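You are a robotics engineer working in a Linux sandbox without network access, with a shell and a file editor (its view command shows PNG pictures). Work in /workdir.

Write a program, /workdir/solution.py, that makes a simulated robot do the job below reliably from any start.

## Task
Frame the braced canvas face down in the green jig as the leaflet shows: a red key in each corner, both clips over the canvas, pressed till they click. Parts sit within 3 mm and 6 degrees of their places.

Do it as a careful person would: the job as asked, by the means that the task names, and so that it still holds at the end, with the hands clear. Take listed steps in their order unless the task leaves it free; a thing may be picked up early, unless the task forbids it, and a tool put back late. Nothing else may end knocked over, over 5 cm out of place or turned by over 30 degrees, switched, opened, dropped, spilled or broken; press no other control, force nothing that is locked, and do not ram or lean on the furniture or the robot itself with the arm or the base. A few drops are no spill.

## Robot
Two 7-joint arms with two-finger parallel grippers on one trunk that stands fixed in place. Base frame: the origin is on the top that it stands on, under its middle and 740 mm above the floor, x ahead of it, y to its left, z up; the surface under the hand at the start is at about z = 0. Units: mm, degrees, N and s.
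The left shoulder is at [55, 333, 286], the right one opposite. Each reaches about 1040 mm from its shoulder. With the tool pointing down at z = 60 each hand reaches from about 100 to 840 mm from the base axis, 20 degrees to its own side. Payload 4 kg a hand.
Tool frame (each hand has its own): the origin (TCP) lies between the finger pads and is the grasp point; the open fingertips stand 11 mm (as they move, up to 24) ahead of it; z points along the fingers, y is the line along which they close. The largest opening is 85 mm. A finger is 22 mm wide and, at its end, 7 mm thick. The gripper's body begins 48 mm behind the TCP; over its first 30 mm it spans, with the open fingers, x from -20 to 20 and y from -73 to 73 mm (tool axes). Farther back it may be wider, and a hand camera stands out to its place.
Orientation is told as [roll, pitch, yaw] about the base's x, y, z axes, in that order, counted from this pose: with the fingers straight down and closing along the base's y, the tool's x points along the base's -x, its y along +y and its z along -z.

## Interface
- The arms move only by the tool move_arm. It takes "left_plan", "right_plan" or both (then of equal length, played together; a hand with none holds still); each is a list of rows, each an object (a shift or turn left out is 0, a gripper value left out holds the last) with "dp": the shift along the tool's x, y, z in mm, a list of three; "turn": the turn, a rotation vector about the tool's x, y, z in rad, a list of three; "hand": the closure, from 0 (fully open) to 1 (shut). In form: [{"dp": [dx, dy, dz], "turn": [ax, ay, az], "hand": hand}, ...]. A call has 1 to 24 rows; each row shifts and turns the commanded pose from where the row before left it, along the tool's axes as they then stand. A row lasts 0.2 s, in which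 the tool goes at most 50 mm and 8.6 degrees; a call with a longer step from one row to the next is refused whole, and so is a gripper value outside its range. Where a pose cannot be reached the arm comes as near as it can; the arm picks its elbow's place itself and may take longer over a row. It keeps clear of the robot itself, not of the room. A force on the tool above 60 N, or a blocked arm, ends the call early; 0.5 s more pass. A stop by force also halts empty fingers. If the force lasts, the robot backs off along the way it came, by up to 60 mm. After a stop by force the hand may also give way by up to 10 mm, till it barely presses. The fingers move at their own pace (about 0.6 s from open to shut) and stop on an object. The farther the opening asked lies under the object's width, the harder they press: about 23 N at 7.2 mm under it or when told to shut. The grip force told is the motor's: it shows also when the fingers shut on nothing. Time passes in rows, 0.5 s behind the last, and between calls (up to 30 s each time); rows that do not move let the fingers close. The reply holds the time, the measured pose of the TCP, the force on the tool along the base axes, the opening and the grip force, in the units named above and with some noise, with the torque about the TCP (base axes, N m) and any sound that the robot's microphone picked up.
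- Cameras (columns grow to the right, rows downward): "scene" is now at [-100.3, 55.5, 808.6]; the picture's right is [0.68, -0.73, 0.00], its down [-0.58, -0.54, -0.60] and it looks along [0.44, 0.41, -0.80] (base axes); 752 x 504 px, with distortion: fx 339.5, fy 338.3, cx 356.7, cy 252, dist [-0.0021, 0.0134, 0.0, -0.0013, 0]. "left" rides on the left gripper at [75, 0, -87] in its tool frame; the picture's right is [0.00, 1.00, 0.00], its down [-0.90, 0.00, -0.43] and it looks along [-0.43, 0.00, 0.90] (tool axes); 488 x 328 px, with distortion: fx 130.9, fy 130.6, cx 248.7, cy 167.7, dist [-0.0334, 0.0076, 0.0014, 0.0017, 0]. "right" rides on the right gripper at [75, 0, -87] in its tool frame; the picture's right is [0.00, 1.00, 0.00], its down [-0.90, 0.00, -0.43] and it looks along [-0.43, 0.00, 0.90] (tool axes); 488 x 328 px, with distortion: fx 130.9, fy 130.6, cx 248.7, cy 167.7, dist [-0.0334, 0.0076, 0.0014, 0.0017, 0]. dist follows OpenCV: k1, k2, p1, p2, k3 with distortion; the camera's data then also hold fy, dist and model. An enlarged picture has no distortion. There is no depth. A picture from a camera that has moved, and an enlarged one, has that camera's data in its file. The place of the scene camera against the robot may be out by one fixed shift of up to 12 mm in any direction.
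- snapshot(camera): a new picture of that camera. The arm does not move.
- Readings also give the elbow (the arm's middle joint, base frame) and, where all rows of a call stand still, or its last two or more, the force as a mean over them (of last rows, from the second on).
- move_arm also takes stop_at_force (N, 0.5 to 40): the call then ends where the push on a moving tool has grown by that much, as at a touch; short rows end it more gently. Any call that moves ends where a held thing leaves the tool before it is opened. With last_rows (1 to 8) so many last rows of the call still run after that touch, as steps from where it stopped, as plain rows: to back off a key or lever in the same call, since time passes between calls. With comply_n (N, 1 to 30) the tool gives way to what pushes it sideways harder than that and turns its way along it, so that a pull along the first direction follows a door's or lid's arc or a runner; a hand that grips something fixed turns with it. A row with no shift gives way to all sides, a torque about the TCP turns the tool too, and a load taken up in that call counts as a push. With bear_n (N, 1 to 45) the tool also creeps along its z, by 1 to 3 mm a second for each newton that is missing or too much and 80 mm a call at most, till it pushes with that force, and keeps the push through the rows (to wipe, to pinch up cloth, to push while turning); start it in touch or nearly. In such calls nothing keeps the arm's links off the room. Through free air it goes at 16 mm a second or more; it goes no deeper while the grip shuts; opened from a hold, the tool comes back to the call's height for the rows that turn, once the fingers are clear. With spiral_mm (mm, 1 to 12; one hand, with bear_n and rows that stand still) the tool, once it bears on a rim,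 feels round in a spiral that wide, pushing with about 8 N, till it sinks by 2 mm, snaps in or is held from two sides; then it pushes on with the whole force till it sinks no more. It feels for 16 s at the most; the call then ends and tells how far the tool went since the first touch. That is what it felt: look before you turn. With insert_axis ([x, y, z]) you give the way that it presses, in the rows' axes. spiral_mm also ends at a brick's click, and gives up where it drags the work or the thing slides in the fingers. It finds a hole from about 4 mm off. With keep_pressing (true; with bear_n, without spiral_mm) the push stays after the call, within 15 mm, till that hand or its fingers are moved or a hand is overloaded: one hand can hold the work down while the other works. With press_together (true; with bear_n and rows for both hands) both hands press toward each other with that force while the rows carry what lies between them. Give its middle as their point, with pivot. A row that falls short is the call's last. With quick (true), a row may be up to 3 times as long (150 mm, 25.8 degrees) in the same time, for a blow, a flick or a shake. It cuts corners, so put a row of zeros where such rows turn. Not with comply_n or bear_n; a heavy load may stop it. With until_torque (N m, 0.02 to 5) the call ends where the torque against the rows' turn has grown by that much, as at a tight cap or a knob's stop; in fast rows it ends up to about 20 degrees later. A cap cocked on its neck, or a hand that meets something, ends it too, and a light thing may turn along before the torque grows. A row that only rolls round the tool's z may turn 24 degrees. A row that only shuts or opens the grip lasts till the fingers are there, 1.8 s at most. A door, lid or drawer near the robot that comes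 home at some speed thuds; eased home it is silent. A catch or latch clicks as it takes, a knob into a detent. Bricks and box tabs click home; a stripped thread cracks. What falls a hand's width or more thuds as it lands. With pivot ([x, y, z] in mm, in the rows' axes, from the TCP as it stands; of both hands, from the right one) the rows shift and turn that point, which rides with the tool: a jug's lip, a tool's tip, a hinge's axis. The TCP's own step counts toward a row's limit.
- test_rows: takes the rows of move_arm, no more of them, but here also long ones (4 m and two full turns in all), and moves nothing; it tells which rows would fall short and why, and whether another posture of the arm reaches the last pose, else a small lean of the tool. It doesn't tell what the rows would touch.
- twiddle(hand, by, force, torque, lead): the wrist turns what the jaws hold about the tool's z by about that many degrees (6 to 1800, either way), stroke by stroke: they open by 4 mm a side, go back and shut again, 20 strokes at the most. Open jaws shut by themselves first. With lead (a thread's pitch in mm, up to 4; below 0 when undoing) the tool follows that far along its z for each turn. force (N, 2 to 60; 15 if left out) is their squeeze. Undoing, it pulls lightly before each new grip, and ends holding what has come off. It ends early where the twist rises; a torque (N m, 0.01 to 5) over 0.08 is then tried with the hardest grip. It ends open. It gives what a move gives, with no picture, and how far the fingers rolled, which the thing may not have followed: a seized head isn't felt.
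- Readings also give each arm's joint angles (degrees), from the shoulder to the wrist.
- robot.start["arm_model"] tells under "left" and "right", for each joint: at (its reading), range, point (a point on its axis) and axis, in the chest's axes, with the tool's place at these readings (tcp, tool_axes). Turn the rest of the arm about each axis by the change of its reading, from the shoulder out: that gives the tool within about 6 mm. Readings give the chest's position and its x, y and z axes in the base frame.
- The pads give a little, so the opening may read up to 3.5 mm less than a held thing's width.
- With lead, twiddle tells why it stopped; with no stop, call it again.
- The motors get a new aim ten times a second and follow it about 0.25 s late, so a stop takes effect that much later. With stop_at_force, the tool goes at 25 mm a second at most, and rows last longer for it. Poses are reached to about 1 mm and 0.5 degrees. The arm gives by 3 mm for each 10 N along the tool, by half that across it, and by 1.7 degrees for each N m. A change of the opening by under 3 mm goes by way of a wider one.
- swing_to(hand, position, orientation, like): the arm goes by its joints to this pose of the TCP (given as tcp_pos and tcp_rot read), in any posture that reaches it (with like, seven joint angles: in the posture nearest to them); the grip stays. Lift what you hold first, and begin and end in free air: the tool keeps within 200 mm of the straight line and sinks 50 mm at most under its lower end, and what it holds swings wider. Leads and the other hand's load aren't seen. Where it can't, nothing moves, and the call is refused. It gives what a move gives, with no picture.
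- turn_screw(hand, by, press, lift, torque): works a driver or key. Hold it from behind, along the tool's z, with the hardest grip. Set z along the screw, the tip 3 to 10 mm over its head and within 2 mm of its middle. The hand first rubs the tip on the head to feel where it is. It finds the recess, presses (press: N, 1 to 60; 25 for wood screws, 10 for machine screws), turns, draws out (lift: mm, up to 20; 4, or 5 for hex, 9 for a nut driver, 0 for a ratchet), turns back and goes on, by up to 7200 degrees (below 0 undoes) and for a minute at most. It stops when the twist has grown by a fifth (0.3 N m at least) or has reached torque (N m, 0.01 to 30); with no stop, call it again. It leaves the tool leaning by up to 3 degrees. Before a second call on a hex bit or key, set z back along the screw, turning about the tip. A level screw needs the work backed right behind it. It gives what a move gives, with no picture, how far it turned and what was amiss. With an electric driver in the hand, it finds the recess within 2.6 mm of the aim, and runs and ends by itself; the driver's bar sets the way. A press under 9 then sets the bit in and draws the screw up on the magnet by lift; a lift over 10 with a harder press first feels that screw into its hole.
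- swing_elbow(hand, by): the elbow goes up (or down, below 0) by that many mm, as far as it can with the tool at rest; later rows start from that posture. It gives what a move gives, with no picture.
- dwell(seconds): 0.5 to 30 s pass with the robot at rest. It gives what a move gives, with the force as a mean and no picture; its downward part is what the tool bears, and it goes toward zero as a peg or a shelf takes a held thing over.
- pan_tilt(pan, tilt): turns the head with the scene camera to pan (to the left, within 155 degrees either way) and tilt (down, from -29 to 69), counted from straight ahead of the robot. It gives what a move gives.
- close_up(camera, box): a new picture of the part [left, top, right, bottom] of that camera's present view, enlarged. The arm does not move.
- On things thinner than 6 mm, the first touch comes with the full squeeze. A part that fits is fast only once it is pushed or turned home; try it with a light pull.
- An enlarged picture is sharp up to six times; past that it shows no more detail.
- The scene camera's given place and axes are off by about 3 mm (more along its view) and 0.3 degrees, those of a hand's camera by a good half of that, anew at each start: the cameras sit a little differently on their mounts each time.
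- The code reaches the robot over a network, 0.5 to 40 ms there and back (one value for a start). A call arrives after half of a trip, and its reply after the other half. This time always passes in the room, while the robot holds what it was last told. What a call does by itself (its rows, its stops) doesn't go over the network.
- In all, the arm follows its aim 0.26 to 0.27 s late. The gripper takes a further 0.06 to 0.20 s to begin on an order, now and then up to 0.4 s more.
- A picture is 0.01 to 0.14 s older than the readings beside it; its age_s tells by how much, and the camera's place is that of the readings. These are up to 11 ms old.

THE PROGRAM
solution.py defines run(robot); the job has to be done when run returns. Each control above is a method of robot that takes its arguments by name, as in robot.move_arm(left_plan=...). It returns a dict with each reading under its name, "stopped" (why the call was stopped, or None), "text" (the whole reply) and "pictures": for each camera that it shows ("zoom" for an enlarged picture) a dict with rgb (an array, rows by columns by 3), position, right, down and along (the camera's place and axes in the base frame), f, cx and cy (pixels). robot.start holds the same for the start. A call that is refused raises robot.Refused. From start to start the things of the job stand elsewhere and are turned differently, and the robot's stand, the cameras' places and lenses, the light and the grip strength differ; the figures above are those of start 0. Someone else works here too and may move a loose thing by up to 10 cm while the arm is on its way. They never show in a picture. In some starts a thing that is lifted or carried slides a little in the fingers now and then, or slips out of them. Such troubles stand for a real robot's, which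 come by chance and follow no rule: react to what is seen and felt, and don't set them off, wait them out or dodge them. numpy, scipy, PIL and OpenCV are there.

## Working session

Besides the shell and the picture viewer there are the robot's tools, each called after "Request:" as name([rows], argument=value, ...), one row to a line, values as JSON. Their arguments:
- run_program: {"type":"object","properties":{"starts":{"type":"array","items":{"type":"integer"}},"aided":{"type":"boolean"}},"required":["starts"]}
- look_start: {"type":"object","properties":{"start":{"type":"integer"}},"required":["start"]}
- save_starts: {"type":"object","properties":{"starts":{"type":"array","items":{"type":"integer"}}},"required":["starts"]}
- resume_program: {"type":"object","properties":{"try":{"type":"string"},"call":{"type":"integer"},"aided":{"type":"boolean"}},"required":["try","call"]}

Start 0 reads:
time: 0.0
left_tcp_pos: [208.2, 781.5, 273.3]
left_tcp_rot: [0.0, 0.0, 0.0]
left_contact_force: [0.1, 0.5, -0.6]
left_wrist_torque: [-0.03, 0.0, -0.02]
left_grip_width: 85.1
left_grasp_force: 0.1
left_joint angles: [-61.7, 24.4, 15.8, 82.2, -6.7, 74.3, -102.0]
left_elbow: [136.7, 490.6, 667.4]
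right_tcp_pos: [376.1, 1.5, 321.6]
right_tcp_rot: [0.1, 0.0, 0.0]
right_contact_force: [-0.7, 0.1, -0.2]
right_wrist_torque: [-0.04, 0.0, 0.0]
right_grip_width: 85.1
right_grasp_force: 0.0
right_joint angles: [46.7, 20.4, 0.8, 78.5, -0.3, 81.0, 134.1]
right_elbow: [164.7, -228.0, 679.2]
chest position: [-0.2, -0.1, 285.8]
chest axes: [[1.0, -0.0004, 0.0], [0.0004, 1.0, 0.0], [0.0, 0.0, 1.0]]
head pan, tilt: [42.9, 52.9]
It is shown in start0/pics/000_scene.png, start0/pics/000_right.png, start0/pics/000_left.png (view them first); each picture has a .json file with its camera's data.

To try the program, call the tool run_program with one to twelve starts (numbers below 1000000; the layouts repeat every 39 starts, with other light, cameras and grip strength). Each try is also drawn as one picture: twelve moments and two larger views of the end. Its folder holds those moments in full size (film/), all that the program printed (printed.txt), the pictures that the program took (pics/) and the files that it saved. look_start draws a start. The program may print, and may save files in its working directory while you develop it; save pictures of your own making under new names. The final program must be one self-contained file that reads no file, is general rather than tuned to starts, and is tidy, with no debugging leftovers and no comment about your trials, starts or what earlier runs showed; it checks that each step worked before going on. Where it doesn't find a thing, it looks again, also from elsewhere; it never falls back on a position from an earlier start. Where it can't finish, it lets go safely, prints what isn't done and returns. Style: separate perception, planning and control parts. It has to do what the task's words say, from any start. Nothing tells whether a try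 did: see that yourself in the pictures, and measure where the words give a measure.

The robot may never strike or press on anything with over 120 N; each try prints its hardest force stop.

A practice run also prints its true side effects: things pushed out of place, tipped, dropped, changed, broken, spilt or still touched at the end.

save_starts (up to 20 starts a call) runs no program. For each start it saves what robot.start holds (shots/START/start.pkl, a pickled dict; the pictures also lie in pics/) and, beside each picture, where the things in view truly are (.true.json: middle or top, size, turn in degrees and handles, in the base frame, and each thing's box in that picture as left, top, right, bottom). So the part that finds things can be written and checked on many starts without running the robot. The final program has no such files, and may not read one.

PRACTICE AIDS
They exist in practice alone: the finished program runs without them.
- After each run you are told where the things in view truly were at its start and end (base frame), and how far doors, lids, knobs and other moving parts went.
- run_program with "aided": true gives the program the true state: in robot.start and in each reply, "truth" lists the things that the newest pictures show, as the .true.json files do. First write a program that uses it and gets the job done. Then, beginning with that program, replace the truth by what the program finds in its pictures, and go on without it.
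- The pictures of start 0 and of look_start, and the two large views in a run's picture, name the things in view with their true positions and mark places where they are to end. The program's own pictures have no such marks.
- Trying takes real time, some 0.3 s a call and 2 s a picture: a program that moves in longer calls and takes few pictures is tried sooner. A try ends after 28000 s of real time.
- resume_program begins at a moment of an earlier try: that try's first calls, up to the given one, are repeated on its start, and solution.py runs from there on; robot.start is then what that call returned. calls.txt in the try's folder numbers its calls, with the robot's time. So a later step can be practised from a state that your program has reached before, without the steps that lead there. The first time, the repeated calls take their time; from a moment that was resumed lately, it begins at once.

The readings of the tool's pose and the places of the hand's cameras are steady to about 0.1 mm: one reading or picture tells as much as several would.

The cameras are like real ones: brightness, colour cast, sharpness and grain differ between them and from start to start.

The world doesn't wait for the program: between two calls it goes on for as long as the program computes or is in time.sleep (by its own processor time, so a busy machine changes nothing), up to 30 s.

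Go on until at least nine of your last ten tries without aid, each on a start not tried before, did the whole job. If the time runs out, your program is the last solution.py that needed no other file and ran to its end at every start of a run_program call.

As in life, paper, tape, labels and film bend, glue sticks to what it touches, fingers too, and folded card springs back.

```bash
cd /workdir; ls -laR . | head -50; cat start0/pics/*.json; nproc; python3 -V; python3 -c "import cv2, scipy, numpy; print(cv2.__version__, scipy.__version__, numpy.__version__)"
```

```text
.:
total 16
drwxr-xr-x  4 agent agent 4096 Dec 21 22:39 .
drwxr-xr-x 22 root  root  4096 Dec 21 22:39 ..
drwxr-xr-x  2 agent agent 4096 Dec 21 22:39 pics
drwxr-xr-x  3 agent agent 4096 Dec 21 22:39 start0

./pics:
total 8
drwxr-xr-x 2 agent agent 4096 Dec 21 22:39 .
drwxr-xr-x 4 agent agent 4096 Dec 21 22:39 ..

./start0:
total 12
drwxr-xr-x 3 agent agent 4096 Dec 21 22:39 .
drwxr-xr-x 4 agent agent 4096 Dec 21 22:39 ..
drwxr-xr-x 2 agent agent 4096 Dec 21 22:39 pics

./start0/pics:
total 920
drwxr-xr-x 2 agent agent   4096 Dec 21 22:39 .
drwxr-xr-x 3 agent agent   4096 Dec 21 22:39 ..
-rw-r--r-- 1 agent agent    270 Jan  1  1970 000_left.json
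-rw-r--r-- 1 agent agent 198076 Jan  1  1970 000_left.png
-rw-r--r-- 1 agent agent    266 Jan  1  1970 000_right.json
-rw-r--r-- 1 agent agent 229441 Jan  1  1970 000_right.png
-rw-r--r-- 1 agent agent    268 Jan  1  1970 000_scene.json
-rw-r--r-- 1 agent agent 487385 Jan  1  1970 000_scene.png
{"position": [133.3, 782.0, 360.1], "right": [0.0004, 1.0, 0.0018], "down": [0.9024, -0.0012, 0.4308], "along": [0.4308, 0.0014, -0.9024], "f": 130.9, "cx": 248.7, "cy": 167.7, "fy": 130.6, "dist": [-0.0334, 0.0076, 0.0014, 0.0017, 0], "model": "radial", "age_s": 0.038}{"position": [302.5, 0.6, 409.1], "right": [0.0006, 1.0, 0.0024], "down": [0.9024, -0.0016, 0.431], "along": [0.431, 0.0019, -0.9024], "f": 130.9, "cx": 248.7, "cy": 167.7, "fy": 130.6, "dist": [-0.0334, 0.0076, 0.0014, 0.0017, 0], "model": "radial", "age_s": 0.046}{"position": [-100.3, 55.5, 808.6], "right": [0.681, -0.7323, 0.0], "down": [-0.5839, -0.543, -0.6035], "along": [0.4419, 0.411, -0.7974], "f": 339.5, "cx": 356.7, "cy": 252.0, "fy": 338.3, "dist": [-0.0021, 0.0134, 0.0, -0.0013, 0], "model": "radial", "age_s": 0.035}2
Python 3.13.15
4.12.0 1.16.1 2.3.5
```

View /workdir/start0/pics/000_scene.png

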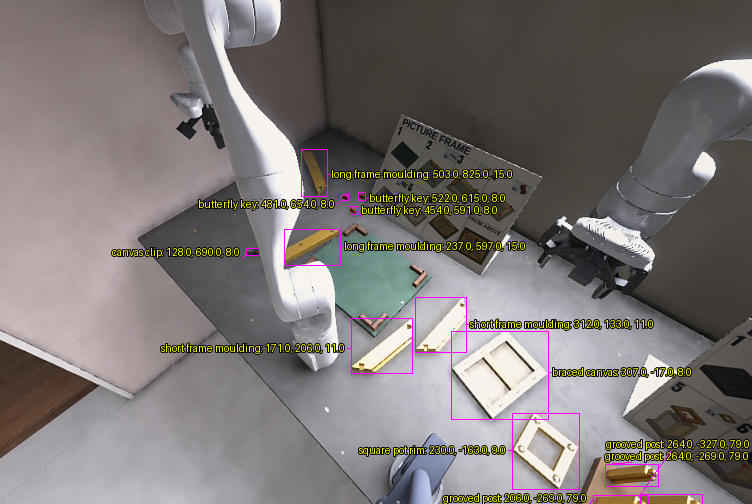

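View /workdir/start0/pics/000_right.png

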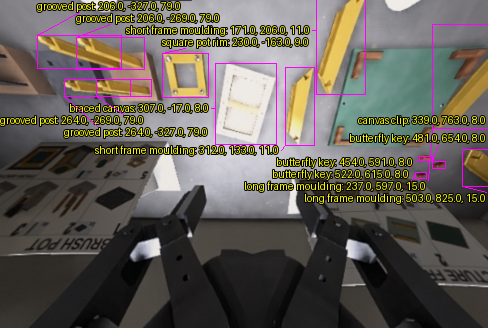

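View /workdir/start0/pics/000_left.png

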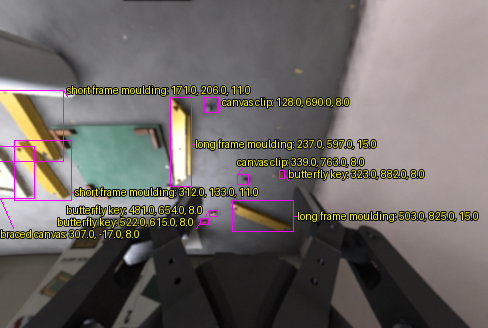

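Request:
save_starts(starts=[0,1,2,3,4,5,6,7,8,9,10,11,12,13,14,15,16,17,18,19])

```text
shots/0: start.pkl, pics/000_scene.true.json, pics/000_right.true.json, pics/000_left.true.json
shots/1: start.pkl, pics/000_scene.true.json, pics/000_right.true.json, pics/000_left.true.json
shots/2: start.pkl, pics/000_scene.true.json, pics/000_right.true.json, pics/000_left.true.json
shots/3: start.pkl, pics/000_scene.true.json, pics/000_right.true.json, pics/000_left.true.json
shots/4: start.pkl, pics/000_scene.true.json, pics/000_right.true.json, pics/000_left.true.json
shots/5: start.pkl, pics/000_scene.true.json, pics/000_right.true.json, pics/000_left.true.json
shots/6: start.pkl, pics/000_scene.true.json, pics/000_right.true.json, pics/000_left.true.json
shots/7: start.pkl, pics/000_scene.true.json, pics/000_right.true.json, pics/000_left.true.json
shots/8: start.pkl, pics/000_scene.true.json, pics/000_right.true.json, pics/000_left.true.json
shots/9: start.pkl, pics/000_scene.true.json, pics/000_right.true.json, pics/000_left.true.json
shots/10: start.pkl, pics/000_scene.true.json, pics/000_right.true.json, pics/000_left.true.json
shots/11: start.pkl, pics/000_scene.true.json, pics/000_right.true.json, pics/000_left.true.json
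shots/12: start.pkl, pics/000_scene.true.json, pics/000_right.true.json, pics/000_left.true.json
shots/13: start.pkl, pics/000_scene.true.json, pics/000_right.true.json, pics/000_left.true.json
shots/14: start.pkl, pics/000_scene.true.json, pics/000_right.true.json, pics/000_left.true.json
shots/15: start.pkl, pics/000_scene.true.json, pics/000_right.true.json, pics/000_left.true.json
shots/16: start.pkl, pics/000_scene.true.json, pics/000_right.true.json, pics/000_left.true.json
shots/17: start.pkl, pics/000_scene.true.json, pics/000_right.true.json, pics/000_left.true.json
shots/18: start.pkl, pics/000_scene.true.json, pics/000_right.true.json, pics/000_left.true.json
shots/19: start.pkl, pics/000_scene.true.json, pics/000_right.true.json, pics/000_left.true.json
```

Request:
look_start(start=1)

```text
time: 0.0
left_tcp_pos: [432.2, 156.6, 316.4]
left_tcp_rot: [0.0, 0.0, 0.0]
left_contact_force: [0.2, 0.3, 0.4]
left_wrist_torque: [0.0, 0.01, 0.03]
left_grip_width: 85.2
left_grasp_force: 0.2
left_joint angles: [-2.0, 17.9, -36.6, 87.2, 10.8, 78.5, 144.5]
left_elbow: [180.9, 339.8, 687.4]
right_tcp_pos: [375.6, -265.3, 342.7]
right_tcp_rot: [0.0, 0.0, 0.0]
right_contact_force: [-0.1, 0.0, -0.2]
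right_wrist_torque: [-0.01, -0.02, -0.01]
right_grip_width: 85.3
right_grasp_force: 0.0
right_joint angles: [120.2, -30.8, 73.7, 99.8, 29.5, 89.7, 130.9]
right_elbow: [175.3, -506.8, 647.1]
chest position: [-0.0, -0.2, 285.7]
chest axes: [[1.0, 0.0, 0.0], [0.0, 1.0, 0.0], [0.0, 0.0, 1.0]]
head pan, tilt: [-10.9, 68.8]
pictures: runs/002_start1/pics/000_scene.png, runs/002_start1/pics/000_right.png, runs/002_start1/pics/000_left.png
```

```bash
cd /workdir; ls -R shots/0 runs; cat shots/0/pics/000_scene.true.json; echo; python3 -c "
import pickle
d=pickle.load(open('shots/0/start.pkl','rb'))
for k,v in d.items():
    if k=='pictures':
        for c,p in v.items(): print(c,{a:(b.shape if a=='rgb' else b) for a,b in p.items()})
    else: print(k,':',v)
"
```

```text
runs:
002_start1

runs/002_start1:
pics

runs/002_start1/pics:
000_left.json
000_left.png
000_right.json
000_right.png
000_scene.json
000_scene.png

shots/0:
pics
start.pkl

shots/0/pics:
000_left.json
000_left.png
000_left.true.json
000_right.json
000_right.png
000_right.true.json
000_scene.json
000_scene.png
000_scene.true.json
{"time_s": 0.0, "things": [{"name": "long frame moulding", "centre": [237.0, 597.0, 15.0], "size": [248.0, 41.0, 29.0], "yaw": -11.0, "tilt": 0, "foot_top_z": [0.0, 29.0], "box": [284, 229, 340, 265]}, {"name": "butterfly key", "centre": [481.0, 654.0, 8.0], "size": [22.0, 13.0, 15.0], "yaw": 114.0, "tilt": 0, "foot_top_z": [0.0, 15.0], "box": [341, 194, 348, 200]}, {"name": "short frame moulding", "centre": [171.0, 206.0, 11.0], "size": [197.0, 41.0, 22.0], "yaw": 172.0, "tilt": 0, "foot_top_z": [0.0, 22.0], "box": [351, 318, 412, 373]}, {"name": "butterfly key", "centre": [323.0, 882.0, 8.0], "size": [22.0, 13.0, 15.0], "yaw": -179.0, "tilt": 0, "foot_top_z": [0.0, 15.0]}, {"name":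 "long frame moulding", "centre": [503.0, 825.0, 15.0], "size": [248.0, 41.0, 29.0], "yaw": -118.0, "tilt": 0, "foot_top_z": [0.0, 29.0], "box": [301, 149, 327, 196]}, {"name": "butterfly key", "centre": [522.0, 615.0, 8.0], "size": [22.0, 13.0, 15.0], "yaw": 102.0, "tilt": 0, "foot_top_z": [0.0, 15.0], "box": [358, 192, 365, 200]}, {"name": "short frame moulding", "centre": [312.0, 133.0, 11.0], "size": [197.0, 41.0, 22.0], "yaw": 178.0, "tilt": 0, "foot_top_z": [0.0, 22.0], "box": [415, 297, 466, 352]}, {"name": "butterfly key", "centre": [454.0, 591.0, 8.0], "size": [22.0, 13.0, 15.0], "yaw": -89.0, "tilt": 0, "foot_top_z": [0.0, 15.0], "box": [349, 206, 357, 214]}, {"name": "braced canvas", "centre": [307.0, -17.0, 8.0], "size": [178.0, 127.0, 15.0], "yaw": 165.0, "tilt": 0, "foot_top_z": [0.0, 15.0], "box": [451, 331, 548, 419]}, {"name": "canvas clip", "centre": [339.0, 763.0, 8.0], "size": [16.0, 39.0, 16.0], "yaw": 146.0, "tilt": 0, "foot_top_z": [0.0, 16.0]}, {"name": "canvas clip", "centre": [128.0, 690.0, 8.0], "size": [16.0, 39.0, 16.0], "yaw": 46.0, "tilt": 0, "foot_top_z": [0.0, 16.0], "box": [246, 248, 259, 255]}, {"name": "grooved post", "centre": [264.0, -269.0, 79.0], "size": [16.0, 16.0, 132.0], "yaw": 180.0, "tilt": 0, "foot_top_z": [13.0, 145.0], "box": [605, 464, 658, 486]}, {"name": "square pot rim", "centre": [230.0, -163.0, 9.0], "size": [94.0, 94.0, 18.0], "yaw": -90.0, "tilt": 0, "foot_top_z": [0.0, 18.0], "box": [512, 413, 579, 489]}, {"name": "grooved post", "centre": [206.0, -269.0, 79.0], "size": [16.0, 16.0, 132.0], "yaw": 180.0, "tilt": 0, "foot_top_z": [13.0, 145.0], "box": [593, 495, 648, 515]}, {"name": "grooved post", "centre": [264.0, -327.0, 79.0], "size": [16.0, 16.0, 132.0], "yaw": 180.0, "tilt": 0, "foot_top_z": [13.0, 145.0], "box":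 [640, 494, 702, 514]}, {"name": "grooved post", "centre": [206.0, -327.0, 79.0], "size": [16.0, 16.0, 132.0], "yaw": 180.0, "tilt": 0, "foot_top_z": [13.0, 145.0]}]}
stopped : None
text : time: 0.0
left_tcp_pos: [208.2, 781.5, 273.3]
left_tcp_rot: [0.0, 0.0, 0.0]
left_contact_force: [0.1, 0.5, -0.6]
left_wrist_torque: [-0.03, 0.0, -0.02]
left_grip_width: 85.1
left_grasp_force: 0.1
left_joint angles: [-61.7, 24.4, 15.8, 82.2, -6.7, 74.3, -102.0]
left_elbow: [136.7, 490.6, 667.4]
right_tcp_pos: [376.1, 1.5, 321.6]
right_tcp_rot: [0.1, 0.0, 0.0]
right_contact_force: [-0.7, 0.1, -0.2]
right_wrist_torque: [-0.04, 0.0, 0.0]
right_grip_width: 85.1
right_grasp_force: 0.0
right_joint angles: [46.7, 20.4, 0.8, 78.5, -0.3, 81.0, 134.1]
right_elbow: [164.7, -228.0, 679.2]
chest position: [-0.2, -0.1, 285.8]
chest axes: [[1.0, -0.0004, 0.0], [0.0004, 1.0, 0.0], [0.0, 0.0, 1.0]]
head pan, tilt: [42.9, 52.9]
time : 0.0
left_tcp_pos : [208.2, 781.5, 273.3]
left_tcp_rot : [0.0, 0.0, 0.0]
left_contact_force : [0.1, 0.5, -0.6]
left_wrist_torque : [-0.03, 0.0, -0.02]
left_grip_width : 85.1
left_grasp_force : 0.1
left_joint angles : [-61.7, 24.4, 15.8, 82.2, -6.7, 74.3, -102.0]
left_elbow : [136.7, 490.6, 667.4]
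right_tcp_pos : [376.1, 1.5, 321.6]
right_tcp_rot : [0.1, 0.0, 0.0]
right_contact_force : [-0.7, 0.1, -0.2]
right_wrist_torque : [-0.04, 0.0, 0.0]
right_grip_width : 85.1
right_grasp_force : 0.0
right_joint angles : [46.7, 20.4, 0.8, 78.5, -0.3, 81.0, 134.1]
right_elbow : [164.7, -228.0, 679.2]
chest position : [-0.2, -0.1, 285.8]
chest axes : [[1.0, -0.0004, 0.0], [0.0004, 1.0, 0.0], [0.0, 0.0, 1.0]]
head pan, tilt : [42.9, 52.9]
scene {'position': array([-100.3,   55.5,  808.6]), 'right': array([ 0.681 , -0.7323,  0.    ]), 'down': array([-0.5839, -0.543 , -0.6035]), 'along': array([ 0.4419,  0.411 , -0.7974]), 'f': 339.5, 'cx': 356.7, 'cy': 252.0, 'fy': 338.3, 'dist': array([-0.0021,  0.0134,  0.    , -0.0013,  0.    ]), 'model': 'radial', 'age_s': 0.035, 'rgb': (504, 752, 3)}
right {'position': array([302.5,   0.6, 409.1]), 'right': array([6.0e-04, 1.0e+00, 2.4e-03]), 'down': array([ 0.9024, -0.0016,  0.431 ]), 'along': array([ 0.431 ,  0.0019, -0.9024]), 'f': 130.9, 'cx': 248.7, 'cy': 167.7, 'fy': 130.6, 'dist': array([-0.0334,  0.0076,  0.0014,  0.0017,  0.    ]), 'model': 'radial', 'age_s': 0.046, 'rgb': (328, 488, 3)}
left {'position': array([133.3, 782. , 360.1]), 'right': array([4.0e-04, 1.0e+00, 1.8e-03]), 'down': array([ 0.9024, -0.0012,  0.4308]), 'along': array([ 0.4308,  0.0014, -0.9024]), 'f': 130.9, 'cx': 248.7, 'cy': 167.7, 'fy': 130.6, 'dist': array([-0.0334,  0.0076,  0.0014,  0.0017,  0.    ]), 'model': 'radial', 'age_s': 0.038, 'rgb': (328, 488, 3)}
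arm_model : {'left': {'at': [-61.7, 24.39, 15.8, 82.16, -6.72, 74.34, -102.02], 'range': [[-175.0, 175.0], [-126.0, 126.0], [-175.0, 175.0], [2.0, 145.0], [-175.0, 175.0], [-117.0, 117.0], [-175.0, 175.0]], 'point': [[60.0, 330.0, -128.3], [55.3, 332.5, 0.0], [90.8, 412.1, 191.6], [138.2, 487.0, 382.5], [186.2, 681.8, 325.7], [207.6, 781.6, 297.1], [207.9, 781.6, 129.7]], 'axis': [[0.0, 0.0, -1.0], [-0.8805, 0.4741, 0.0], [0.1958, 0.3636, 0.9108], [-0.9648, 0.2379, 0.1124], [0.2009, 0.9419, -0.2693], [-0.978, 0.2085, -0.0002], [0.0003, 0.0005, -1.0]], 'slides': [False, False, False, False, False, False, False], 'tcp': [207.9, 781.7, -12.4], 'tool_axes': [[-1.0, 0.0003, -0.0003], [0.0003, 1.0, 0.0005], [0.0003, 0.0005, -1.0]]}, 'right': {'at': [46.71, 20.45, 0.8, 78.51, -0.3, 80.98, 134.07], 'range': [[-175.0, 175.0], [-126.0, 126.0], [-175.0, 175.0], [2.0, 145.0], [-175.0, 175.0], [-117.0, 117.0], [-175.0, 175.0]], 'point': [[60.0, -330.0, -128.3], [63.9, -333.7, 0.0], [118.9, -284.6, 197.2], [164.8, -226.6, 394.3], [303.4, -74.3, 361.8], [376.1, 1.0, 345.3], [376.1, 1.3, 177.9]], 'axis': [[0.0, 0.0, 1.0], [-0.7279, 0.6857, 0.0], [-0.2395, -0.2543, -0.937], [-0.7188, 0.6952, -0.0049], [-0.6873, -0.7095, 0.1556], [-0.7183, 0.6958, 0.0002], [-0.0008, -0.001, 1.0]], 'slides': [False, False, False, False, False, False, False], 'tcp': [376.2, 1.4, 35.8], 'tool_axes': [[-1.0, 0.0004, -0.0008], [0.0004, 1.0, 0.001], [0.0008, 0.001, -1.0]]}}
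```

View /workdir/runs/002_start1/pics/000_scene.png

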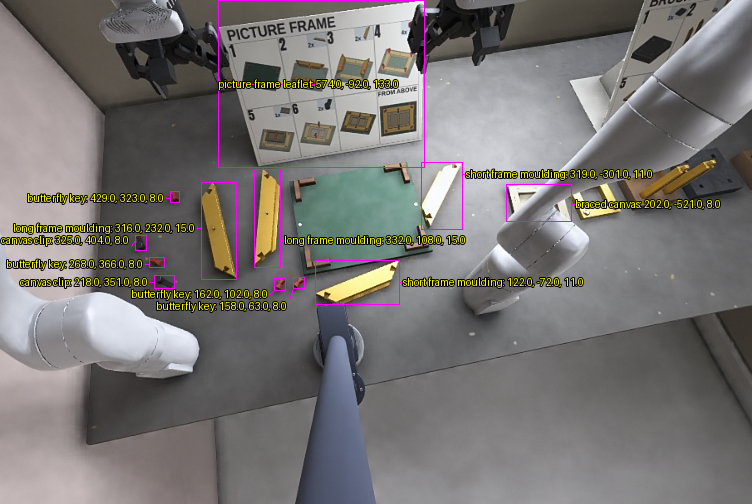

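```bash
cd /workdir; cat > solution.py <<'EOF'
import numpy as np
def run(robot):
    print(robot.start.keys())
    print(robot.start.get('truth'))
    for box in ([215,0,435,170],[220,30,330,105],[320,15,430,90],[235,95,345,170],[320,80,430,155],[280,150,440,280],[190,160,300,290],[125,185,225,295],[310,245,410,310],[490,170,620,240]):
        r=robot.close_up(camera='scene',box=box)
        p=r['pictures']['zoom']
        print(box,{a:(b.shape if a=='rgb' else b) for a,b in p.items()}, r['time'] if 'time' in r else r['text'])
    print(r.keys())
EOF
```

```text
(no output)
```

Request:
run_program(starts=[1], aided=true)

```text
start 1: the program ran to its end; ended at 0 s after 10 calls; force stops 0; side effects: none; picture: runs/003_start1/film.png
truly, at the start (base frame, mm): long frame moulding middle [332.0, 108.0, 15.0], turned 170.0 degrees; butterfly key middle [429.0, 323.0, 8.0], turned 14.0 degrees; short frame moulding middle [122.0, -72.0, 11.0], turned 101.0 degrees; butterfly key middle [162.0, 102.0, 8.0], turned 146.0 degrees; long frame moulding middle [316.0, 232.0, 15.0], turned 7.0 degrees; butterfly key middle [268.0, 366.0, 8.0], turned 55.0 degrees; short frame moulding middle [319.0, -301.0, 11.0], turned -39.0 degrees; butterfly key middle [158.0, 63.0, 8.0], turned -47.0 degrees; braced canvas middle [202.0, -521.0, 8.0], turned -8.0 degrees; canvas clip middle [218.0, 351.0, 8.0], turned 144.0 degrees; canvas clip middle [325.0, 404.0, 8.0], turned -76.0 degrees; picture frame leaflet middle [574.0, -92.0, 133.0], turned -90.0 degrees
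truly, at the end (base frame, mm): long frame moulding middle [332.0, 108.0, 15.0], turned 170.0 degrees; butterfly key middle [429.0, 323.0, 8.0], turned 14.0 degrees; short frame moulding middle [122.0, -72.0, 11.0], turned 101.0 degrees; butterfly key middle [162.0, 102.0, 8.0], turned 146.0 degrees; long frame moulding middle [316.0, 232.0, 15.0], turned 7.0 degrees; butterfly key middle [268.0, 366.0, 8.0], turned 55.0 degrees; short frame moulding middle [319.0, -301.0, 11.0], turned -39.0 degrees; butterfly key middle [158.0, 63.0, 8.0], turned -47.0 degrees; braced canvas middle [202.0, -521.0, 8.0], turned -8.0 degrees; canvas clip middle [218.0, 351.0, 8.0], turned 144.0 degrees; canvas clip middle [325.0, 404.0, 8.0], turned -76.0 degrees; picture frame leaflet middle [574.0, -92.0, 133.0], turned -90.0 degrees
0.3558, -0.0685, -0.932 ]), 'f': 2477.5, 'cx': 252.3, 'cy': 1593.3, 'age_s': 0.103, 'rgb': (503, 752, 3)} 6.71 times; it has an f, cx and cy of its own
[235, 95, 345, 170] {'position': array([-100.8,  -11.4,  788.8]), 'right': array([-0.189, -0.982,  0.   ]), 'down': array([-0.9152,  0.1762, -0.3624]), 'along': array([ 0.3558, -0.0685, -0.932 ]), 'f': 2469.3, 'cx': 821.0, 'cy': 1052.9, 'age_s': 0.109, 'rgb': (503, 752, 3)} 6.69 times; it has an f, cx and cy of its own
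[320, 80, 430, 155] {'position': array([-100.8,  -11.4,  788.8]), 'right': array([-0.189, -0.982,  0.   ]), 'down': array([-0.9152,  0.1762, -0.3624]), 'along': array([ 0.3558, -0.0685, -0.932 ]), 'f': 2469.3, 'cx': 253.0, 'cy': 1153.9, 'age_s': 0.106, 'rgb': (503, 752, 3)} 6.69 times; it has an f, cx and cy of its own
[280, 150, 440, 280] {'position': array([-100.8,  -11.4,  788.8]), 'right': array([-0.189, -0.982,  0.   ]), 'down': array([-0.9152,  0.1762, -0.3624]), 'along': array([ 0.3558, -0.0685, -0.932 ]), 'f': 1423.8, 'cx': 362.8, 'cy': 394.9, 'age_s': 0.113, 'rgb': (503, 752, 3)} 3.86 times; it has an f, cx and cy of its own
[190, 160, 300, 290] {'position': array([-100.8,  -11.4,  788.8]), 'right': array([-0.189, -0.982,  0.   ]), 'down': array([-0.9152,  0.1762, -0.3624]), 'along': array([ 0.3558, -0.0685, -0.932 ]), 'f': 1425.6, 'cx': 806.3, 'cy': 356.2, 'age_s': 0.11, 'rgb': (503, 752, 3)} 3.86 times; it has an f, cx and cy of its own
[125, 185, 225, 295] {'position': array([-100.8,  -11.4,  788.8]), 'right': array([-0.189, -0.982,  0.   ]), 'down': array([-0.9152,  0.1762, -0.3624]), 'along': array([ 0.3558, -0.0685, -0.932 ]), 'f': 1686.4, 'cx': 1203.1, 'cy': 306.6, 'age_s': 0.083, 'rgb': (503, 752, 3)} 4.57 times; it has an f, cx and cy of its own
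[310, 245, 410, 310] {'position': array([-100.8,  -11.4,  788.8]), 'right': array([-0.189, -0.982,  0.   ]), 'down': array([-0.9152,  0.1762, -0.3624]), 'along': array([ 0.3558, -0.0685, -0.932 ]), 'f': 2776.1, 'cx': 350.6, 'cy': 59.4, 'age_s': 0.113, 'rgb': (503, 752, 3)} 7.52 times; it has an f, cx and cy of its own
[490, 170, 620, 240] {'position': array([-100.8,  -11.4,  788.8]), 'right': array([-0.189, -0.982,  0.   ]), 'down': array([-0.9152,  0.1762, -0.3624]), 'along': array([ 0.3558, -0.0685, -0.932 ]), 'f': 2138.9, 'cx': -773.3, 'cy': 524.9, 'age_s': 0.087, 'rgb': (503, 752, 3)} 5.79 times; it has an f, cx and cy of its own
dict_keys(['stopped', 'text', '5.79 times; it has an f, cx and cy of its own', 'truth', 'pictures'])
```

```bash
cd /workdir; ls runs/003_start1 runs/003_start1/pics; cat runs/003_start1/printed.txt | head -c 5000; cat runs/003_start1/calls.txt
```

```text
runs/003_start1:
calls.txt
film
film.png
pics
printed.txt
solution.py

runs/003_start1/pics:
000_left.json
000_left.png
000_right.json
000_right.png
000_scene.json
000_scene.png
001_zoom.json
001_zoom.png
002_zoom.json
002_zoom.png
003_zoom.json
003_zoom.png
004_zoom.json
004_zoom.png
005_zoom.json
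005_zoom.png
006_zoom.json
006_zoom.png
007_zoom.json
007_zoom.png
008_zoom.json
008_zoom.png
009_zoom.json
009_zoom.png
010_zoom.json
010_zoom.png
dict_keys(['stopped', 'text', 'time', 'left_tcp_pos', 'left_tcp_rot', 'left_contact_force', 'left_wrist_torque', 'left_grip_width', 'left_grasp_force', 'left_joint angles', 'left_elbow', 'right_tcp_pos', 'right_tcp_rot', 'right_contact_force', 'right_wrist_torque', 'right_grip_width', 'right_grasp_force', 'right_joint angles', 'right_elbow', 'chest position', 'chest axes', 'head pan, tilt', 'truth', 'pictures', 'arm_model'])
[{'name': 'long frame moulding', 'centre': [332.0, 108.0, 15.0], 'size': [248.0, 41.0, 29.0], 'yaw': 170.0, 'tilt': 0, 'foot_top_z': [0.0, 29.0]}, {'name': 'butterfly key', 'centre': [429.0, 323.0, 8.0], 'size': [22.0, 13.0, 15.0], 'yaw': 14.0, 'tilt': 0, 'foot_top_z': [0.0, 15.0]}, {'name': 'short frame moulding', 'centre': [122.0, -72.0, 11.0], 'size': [197.0, 41.0, 22.0], 'yaw': 101.0, 'tilt': 0, 'foot_top_z': [0.0, 22.0]}, {'name': 'butterfly key', 'centre': [162.0, 102.0, 8.0], 'size': [22.0, 13.0, 15.0], 'yaw': 146.0, 'tilt': 0, 'foot_top_z': [0.0, 15.0]}, {'name': 'long frame moulding', 'centre': [316.0, 232.0, 15.0], 'size': [248.0, 41.0, 29.0], 'yaw': 7.0, 'tilt': 0, 'foot_top_z': [0.0, 29.0]}, {'name': 'butterfly key', 'centre': [268.0, 366.0, 8.0], 'size': [22.0, 13.0, 15.0], 'yaw': 55.0, 'tilt': 0, 'foot_top_z': [0.0, 15.0]}, {'name': 'short frame moulding', 'centre': [319.0, -301.0, 11.0], 'size': [197.0, 41.0, 22.0], 'yaw': -39.0, 'tilt': 0, 'foot_top_z': [0.0, 22.0]}, {'name': 'butterfly key', 'centre': [158.0, 63.0, 8.0], 'size': [22.0, 13.0, 15.0], 'yaw': -47.0, 'tilt': 0, 'foot_top_z': [0.0, 15.0]}, {'name': 'braced canvas', 'centre': [202.0, -521.0, 8.0], 'size': [178.0, 127.0, 15.0], 'yaw':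 -8.0, 'tilt': 0, 'foot_top_z': [0.0, 15.0]}, {'name': 'canvas clip', 'centre': [218.0, 351.0, 8.0], 'size': [16.0, 39.0, 16.0], 'yaw': 144.0, 'tilt': 0, 'foot_top_z': [0.0, 16.0]}, {'name': 'canvas clip', 'centre': [325.0, 404.0, 8.0], 'size': [16.0, 39.0, 16.0], 'yaw': -76.0, 'tilt': 0, 'foot_top_z': [0.0, 16.0]}, {'name': 'picture frame leaflet', 'centre': [574.0, -92.0, 133.0], 'size': [420.0, 193.0, 265.0], 'yaw': -90.0, 'tilt': 0, 'foot_top_z': [0.0, 265.0]}]
[215, 0, 435, 170] {'position': array([-100.8,  -11.4,  788.8]), 'right': array([-0.189, -0.982,  0.   ]), 'down': array([-0.9152,  0.1762, -0.3624]), 'along': array([ 0.3558, -0.0685, -0.932 ]), 'f': 1092.5, 'cx': 469.1, 'cy': 746.5, 'age_s': 0.113, 'rgb': (503, 752, 3)} 2.96 times; it has an f, cx and cy of its own
[220, 30, 330, 105] {'position': array([-100.8,  -11.4,  788.8]), 'right': array([-0.189, -0.982,  0.   ]), 'down': array([-0.9152,  0.1762, -0.3624]), 'along': array([ 0.3558, -0.0685, -0.932 ]), 'f': 2472.0, 'cx': 920.8, 'cy': 1489.2, 'age_s': 0.106, 'rgb': (503, 752, 3)} 6.69 times; it has an f, cx and cy of its own
[320, 15, 430, 90] {'position': array([-100.8,  -11.4,  788.8]), 'right': array([-0.189, -0.982,  0.   ]), 'down': array([-0.9152,  0.1762, -0.3624]), 'along': array([ 0.3558, -0.0685, -0.932 ]), 'f': 2477.5, 'cx': 252.3, 'cy': 1593.3, 'age_s': 0.103, 'rgb': (503, 752, 3)} 6.71 times; it has an f, cx and cy of its own
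[235, 95, 345, 170] {'position': array([-100.8,  -11.4,  788.8]), 'right': array([-0.189, -0.982,  0.   ]), 'down': array([-0.9152,  0.1762, -0.3624]), 'along': array([ 0.3558, -0.0685, -0.932 ]), 'f': 2469.3, 'cx': 821.0, 'cy': 1052.9, 'age_s': 0.109, 'rgb': (503, 752, 3)} 6.69 times; it has an f, cx and cy of its own
[320, 80, 430, 155] {'position': array([-100.8,  -11.4,  788.8]), 'right': array([-0.189, -0.982,  0.   ]), 'down': array([-0.9152,  0.1762, -0.3624]), 'along': array([ 0.3558, -0.0685, -0.932 ]), 'f': 2469.3, 'cx': 253.0, 'cy': 1153.9, 'age_s': 0.106, 'rgb': (503, 752, 3)} 6.69 times; it has an f, cx and cy of its own
[280, 150, 440, 280] {'position': array([-100.8,  -11.4,  788.8]), 'right': array([-0.189, -0.982,  0.   ]), 'down': array([-0.9152,  0.1762, -0.3624]), 'along': array([ 0.3558, -0.0685, -0.932 ]), 'f': 1423.8, 'cx': 362.8, 'cy': 394.9, 'age_s': 0.113, 'rgb': (503, 752, 3)} 3.86 times; it has an f, cx and cy of its own
[190, 160, 300, 290] {'position': array([-100.8,  -11.4,  788.8]), 'right': array([-0.189, -0.982,  0.   ]), 'down': array([-0.9152,  0.1762, -0.3624]), 'along': array([ 0.3558, -0.0685, -0.932 ]), 'f': 1425.6, 'cx': 806.3, 'cy': 356.2, 'age_s': 0.11, 'rgb': (503, 752, 3)} 3.86 times; it has an f, cx and cy of its own
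[125, 185, 225, 295] {'position': array([-100.8,  -11.4,  788.8]), 'right': array([-0.189, -0.982,  0.   ]), 'down': array([-0.9152,  0.1762, -0.3624]), 'along': array([ 0.3558, -0.0685, -0.932 ]), 'f': 1686.4, 'cx': 1203.1, 'cy': 306.6, 'age_s': 0.083, 'rgb': (503, 752, 3)} 4.57 times; it has an f, cx and cy of its own
[310, 245, 410, 310] {'position': array([-100.8,  -11.4,  788.8]), 'right': array([-0.189, -0.982,  0.   ]), 'down': array([-0.9152,  0.1762, -0.3624]), 'along': array([ 0.3558, -0.0685, -0.932 ]), 'f': 2776.1, 'cx': 350.6, 'cy': 59.4, 'age_s': 0.113, 'rgb': (503, 752, 3)} 7.52 times; it has an f, cx and c1 0.1 s close_up
2 0.1 s close_up
3 0.2 s close_up
4 0.2 s close_up
5 0.2 s close_up
6 0.3 s close_up
7 0.3 s close_up
8 0.3 s close_up
9 0.4 s close_up
10 0.4 s close_up
```

View /workdir/runs/003_start1/film.png

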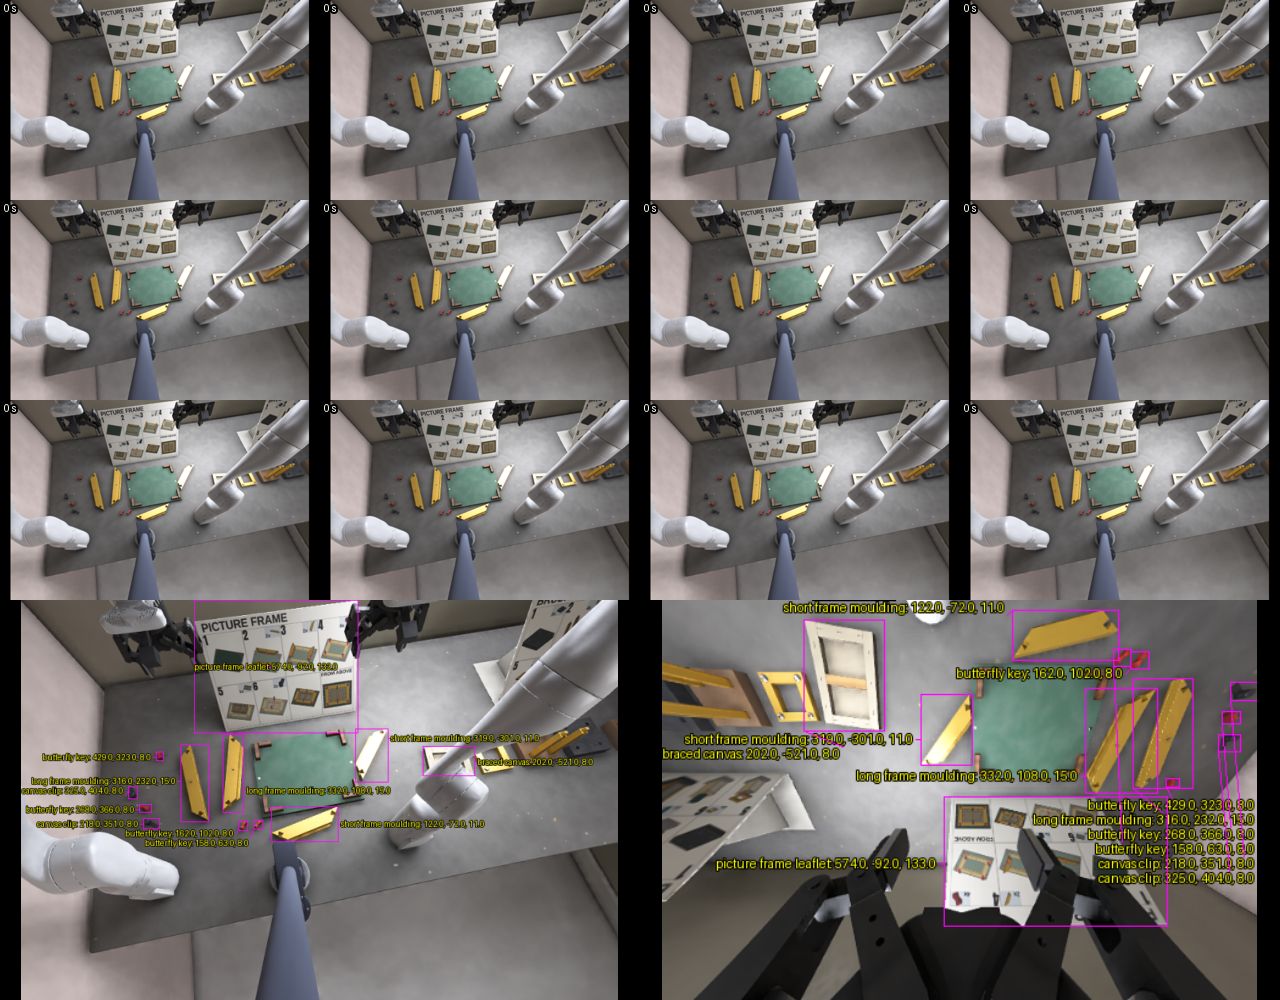

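View /workdir/runs/003_start1/pics/001_zoom.png

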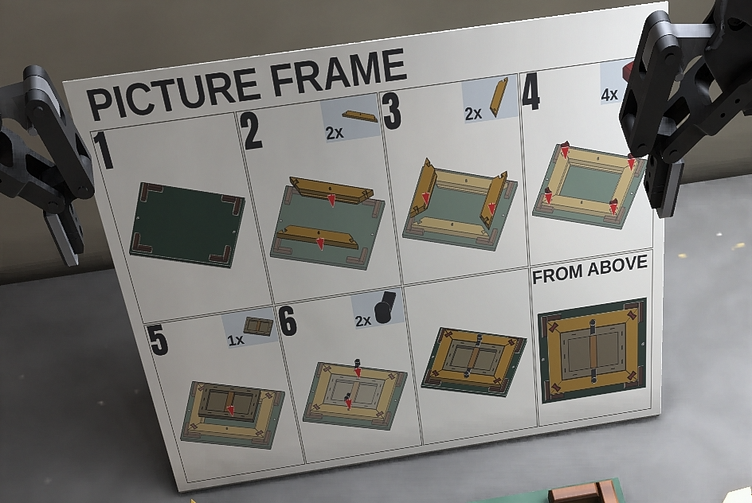

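```bash
cd /workdir; mkdir -p tools view; cat > tools/mont.py <<'EOF'
import sys, cv2, numpy as np
out=sys.argv[1]; cols=int(sys.argv[2]); sc=float(sys.argv[3]); fs=sys.argv[4:]
ims=[cv2.imread(f) for f in fs]
ims=[cv2.resize(i,None,fx=sc,fy=sc,interpolation=cv2.INTER_AREA if sc<1 else cv2.INTER_CUBIC) for i in ims]
h=max(i.shape[0] for i in ims); w=max(i.shape[1] for i in ims)
rows=(len(ims)+cols-1)//cols
M=np.zeros((rows*h,cols*w,3),np.uint8)
for k,i in enumerate(ims):
    r,c=divmod(k,cols); M[r*h:r*h+i.shape[0],c*w:c*w+i.shape[1]]=i
    cv2.putText(M,'/'.join(fs[k].split('/')[-3:]).replace('/pics',''),(c*w+3,r*h+12),0,0.4,(0,255,255),1)
cv2.imwrite(out,M)
EOF
python3 tools/mont.py view/a.png 2 1 runs/003_start1/pics/00[2-5]_zoom.png; python3 tools/mont.py view/b.png 2 1 runs/003_start1/pics/00[6-9]_zoom.png
```

```text
(no output)
```

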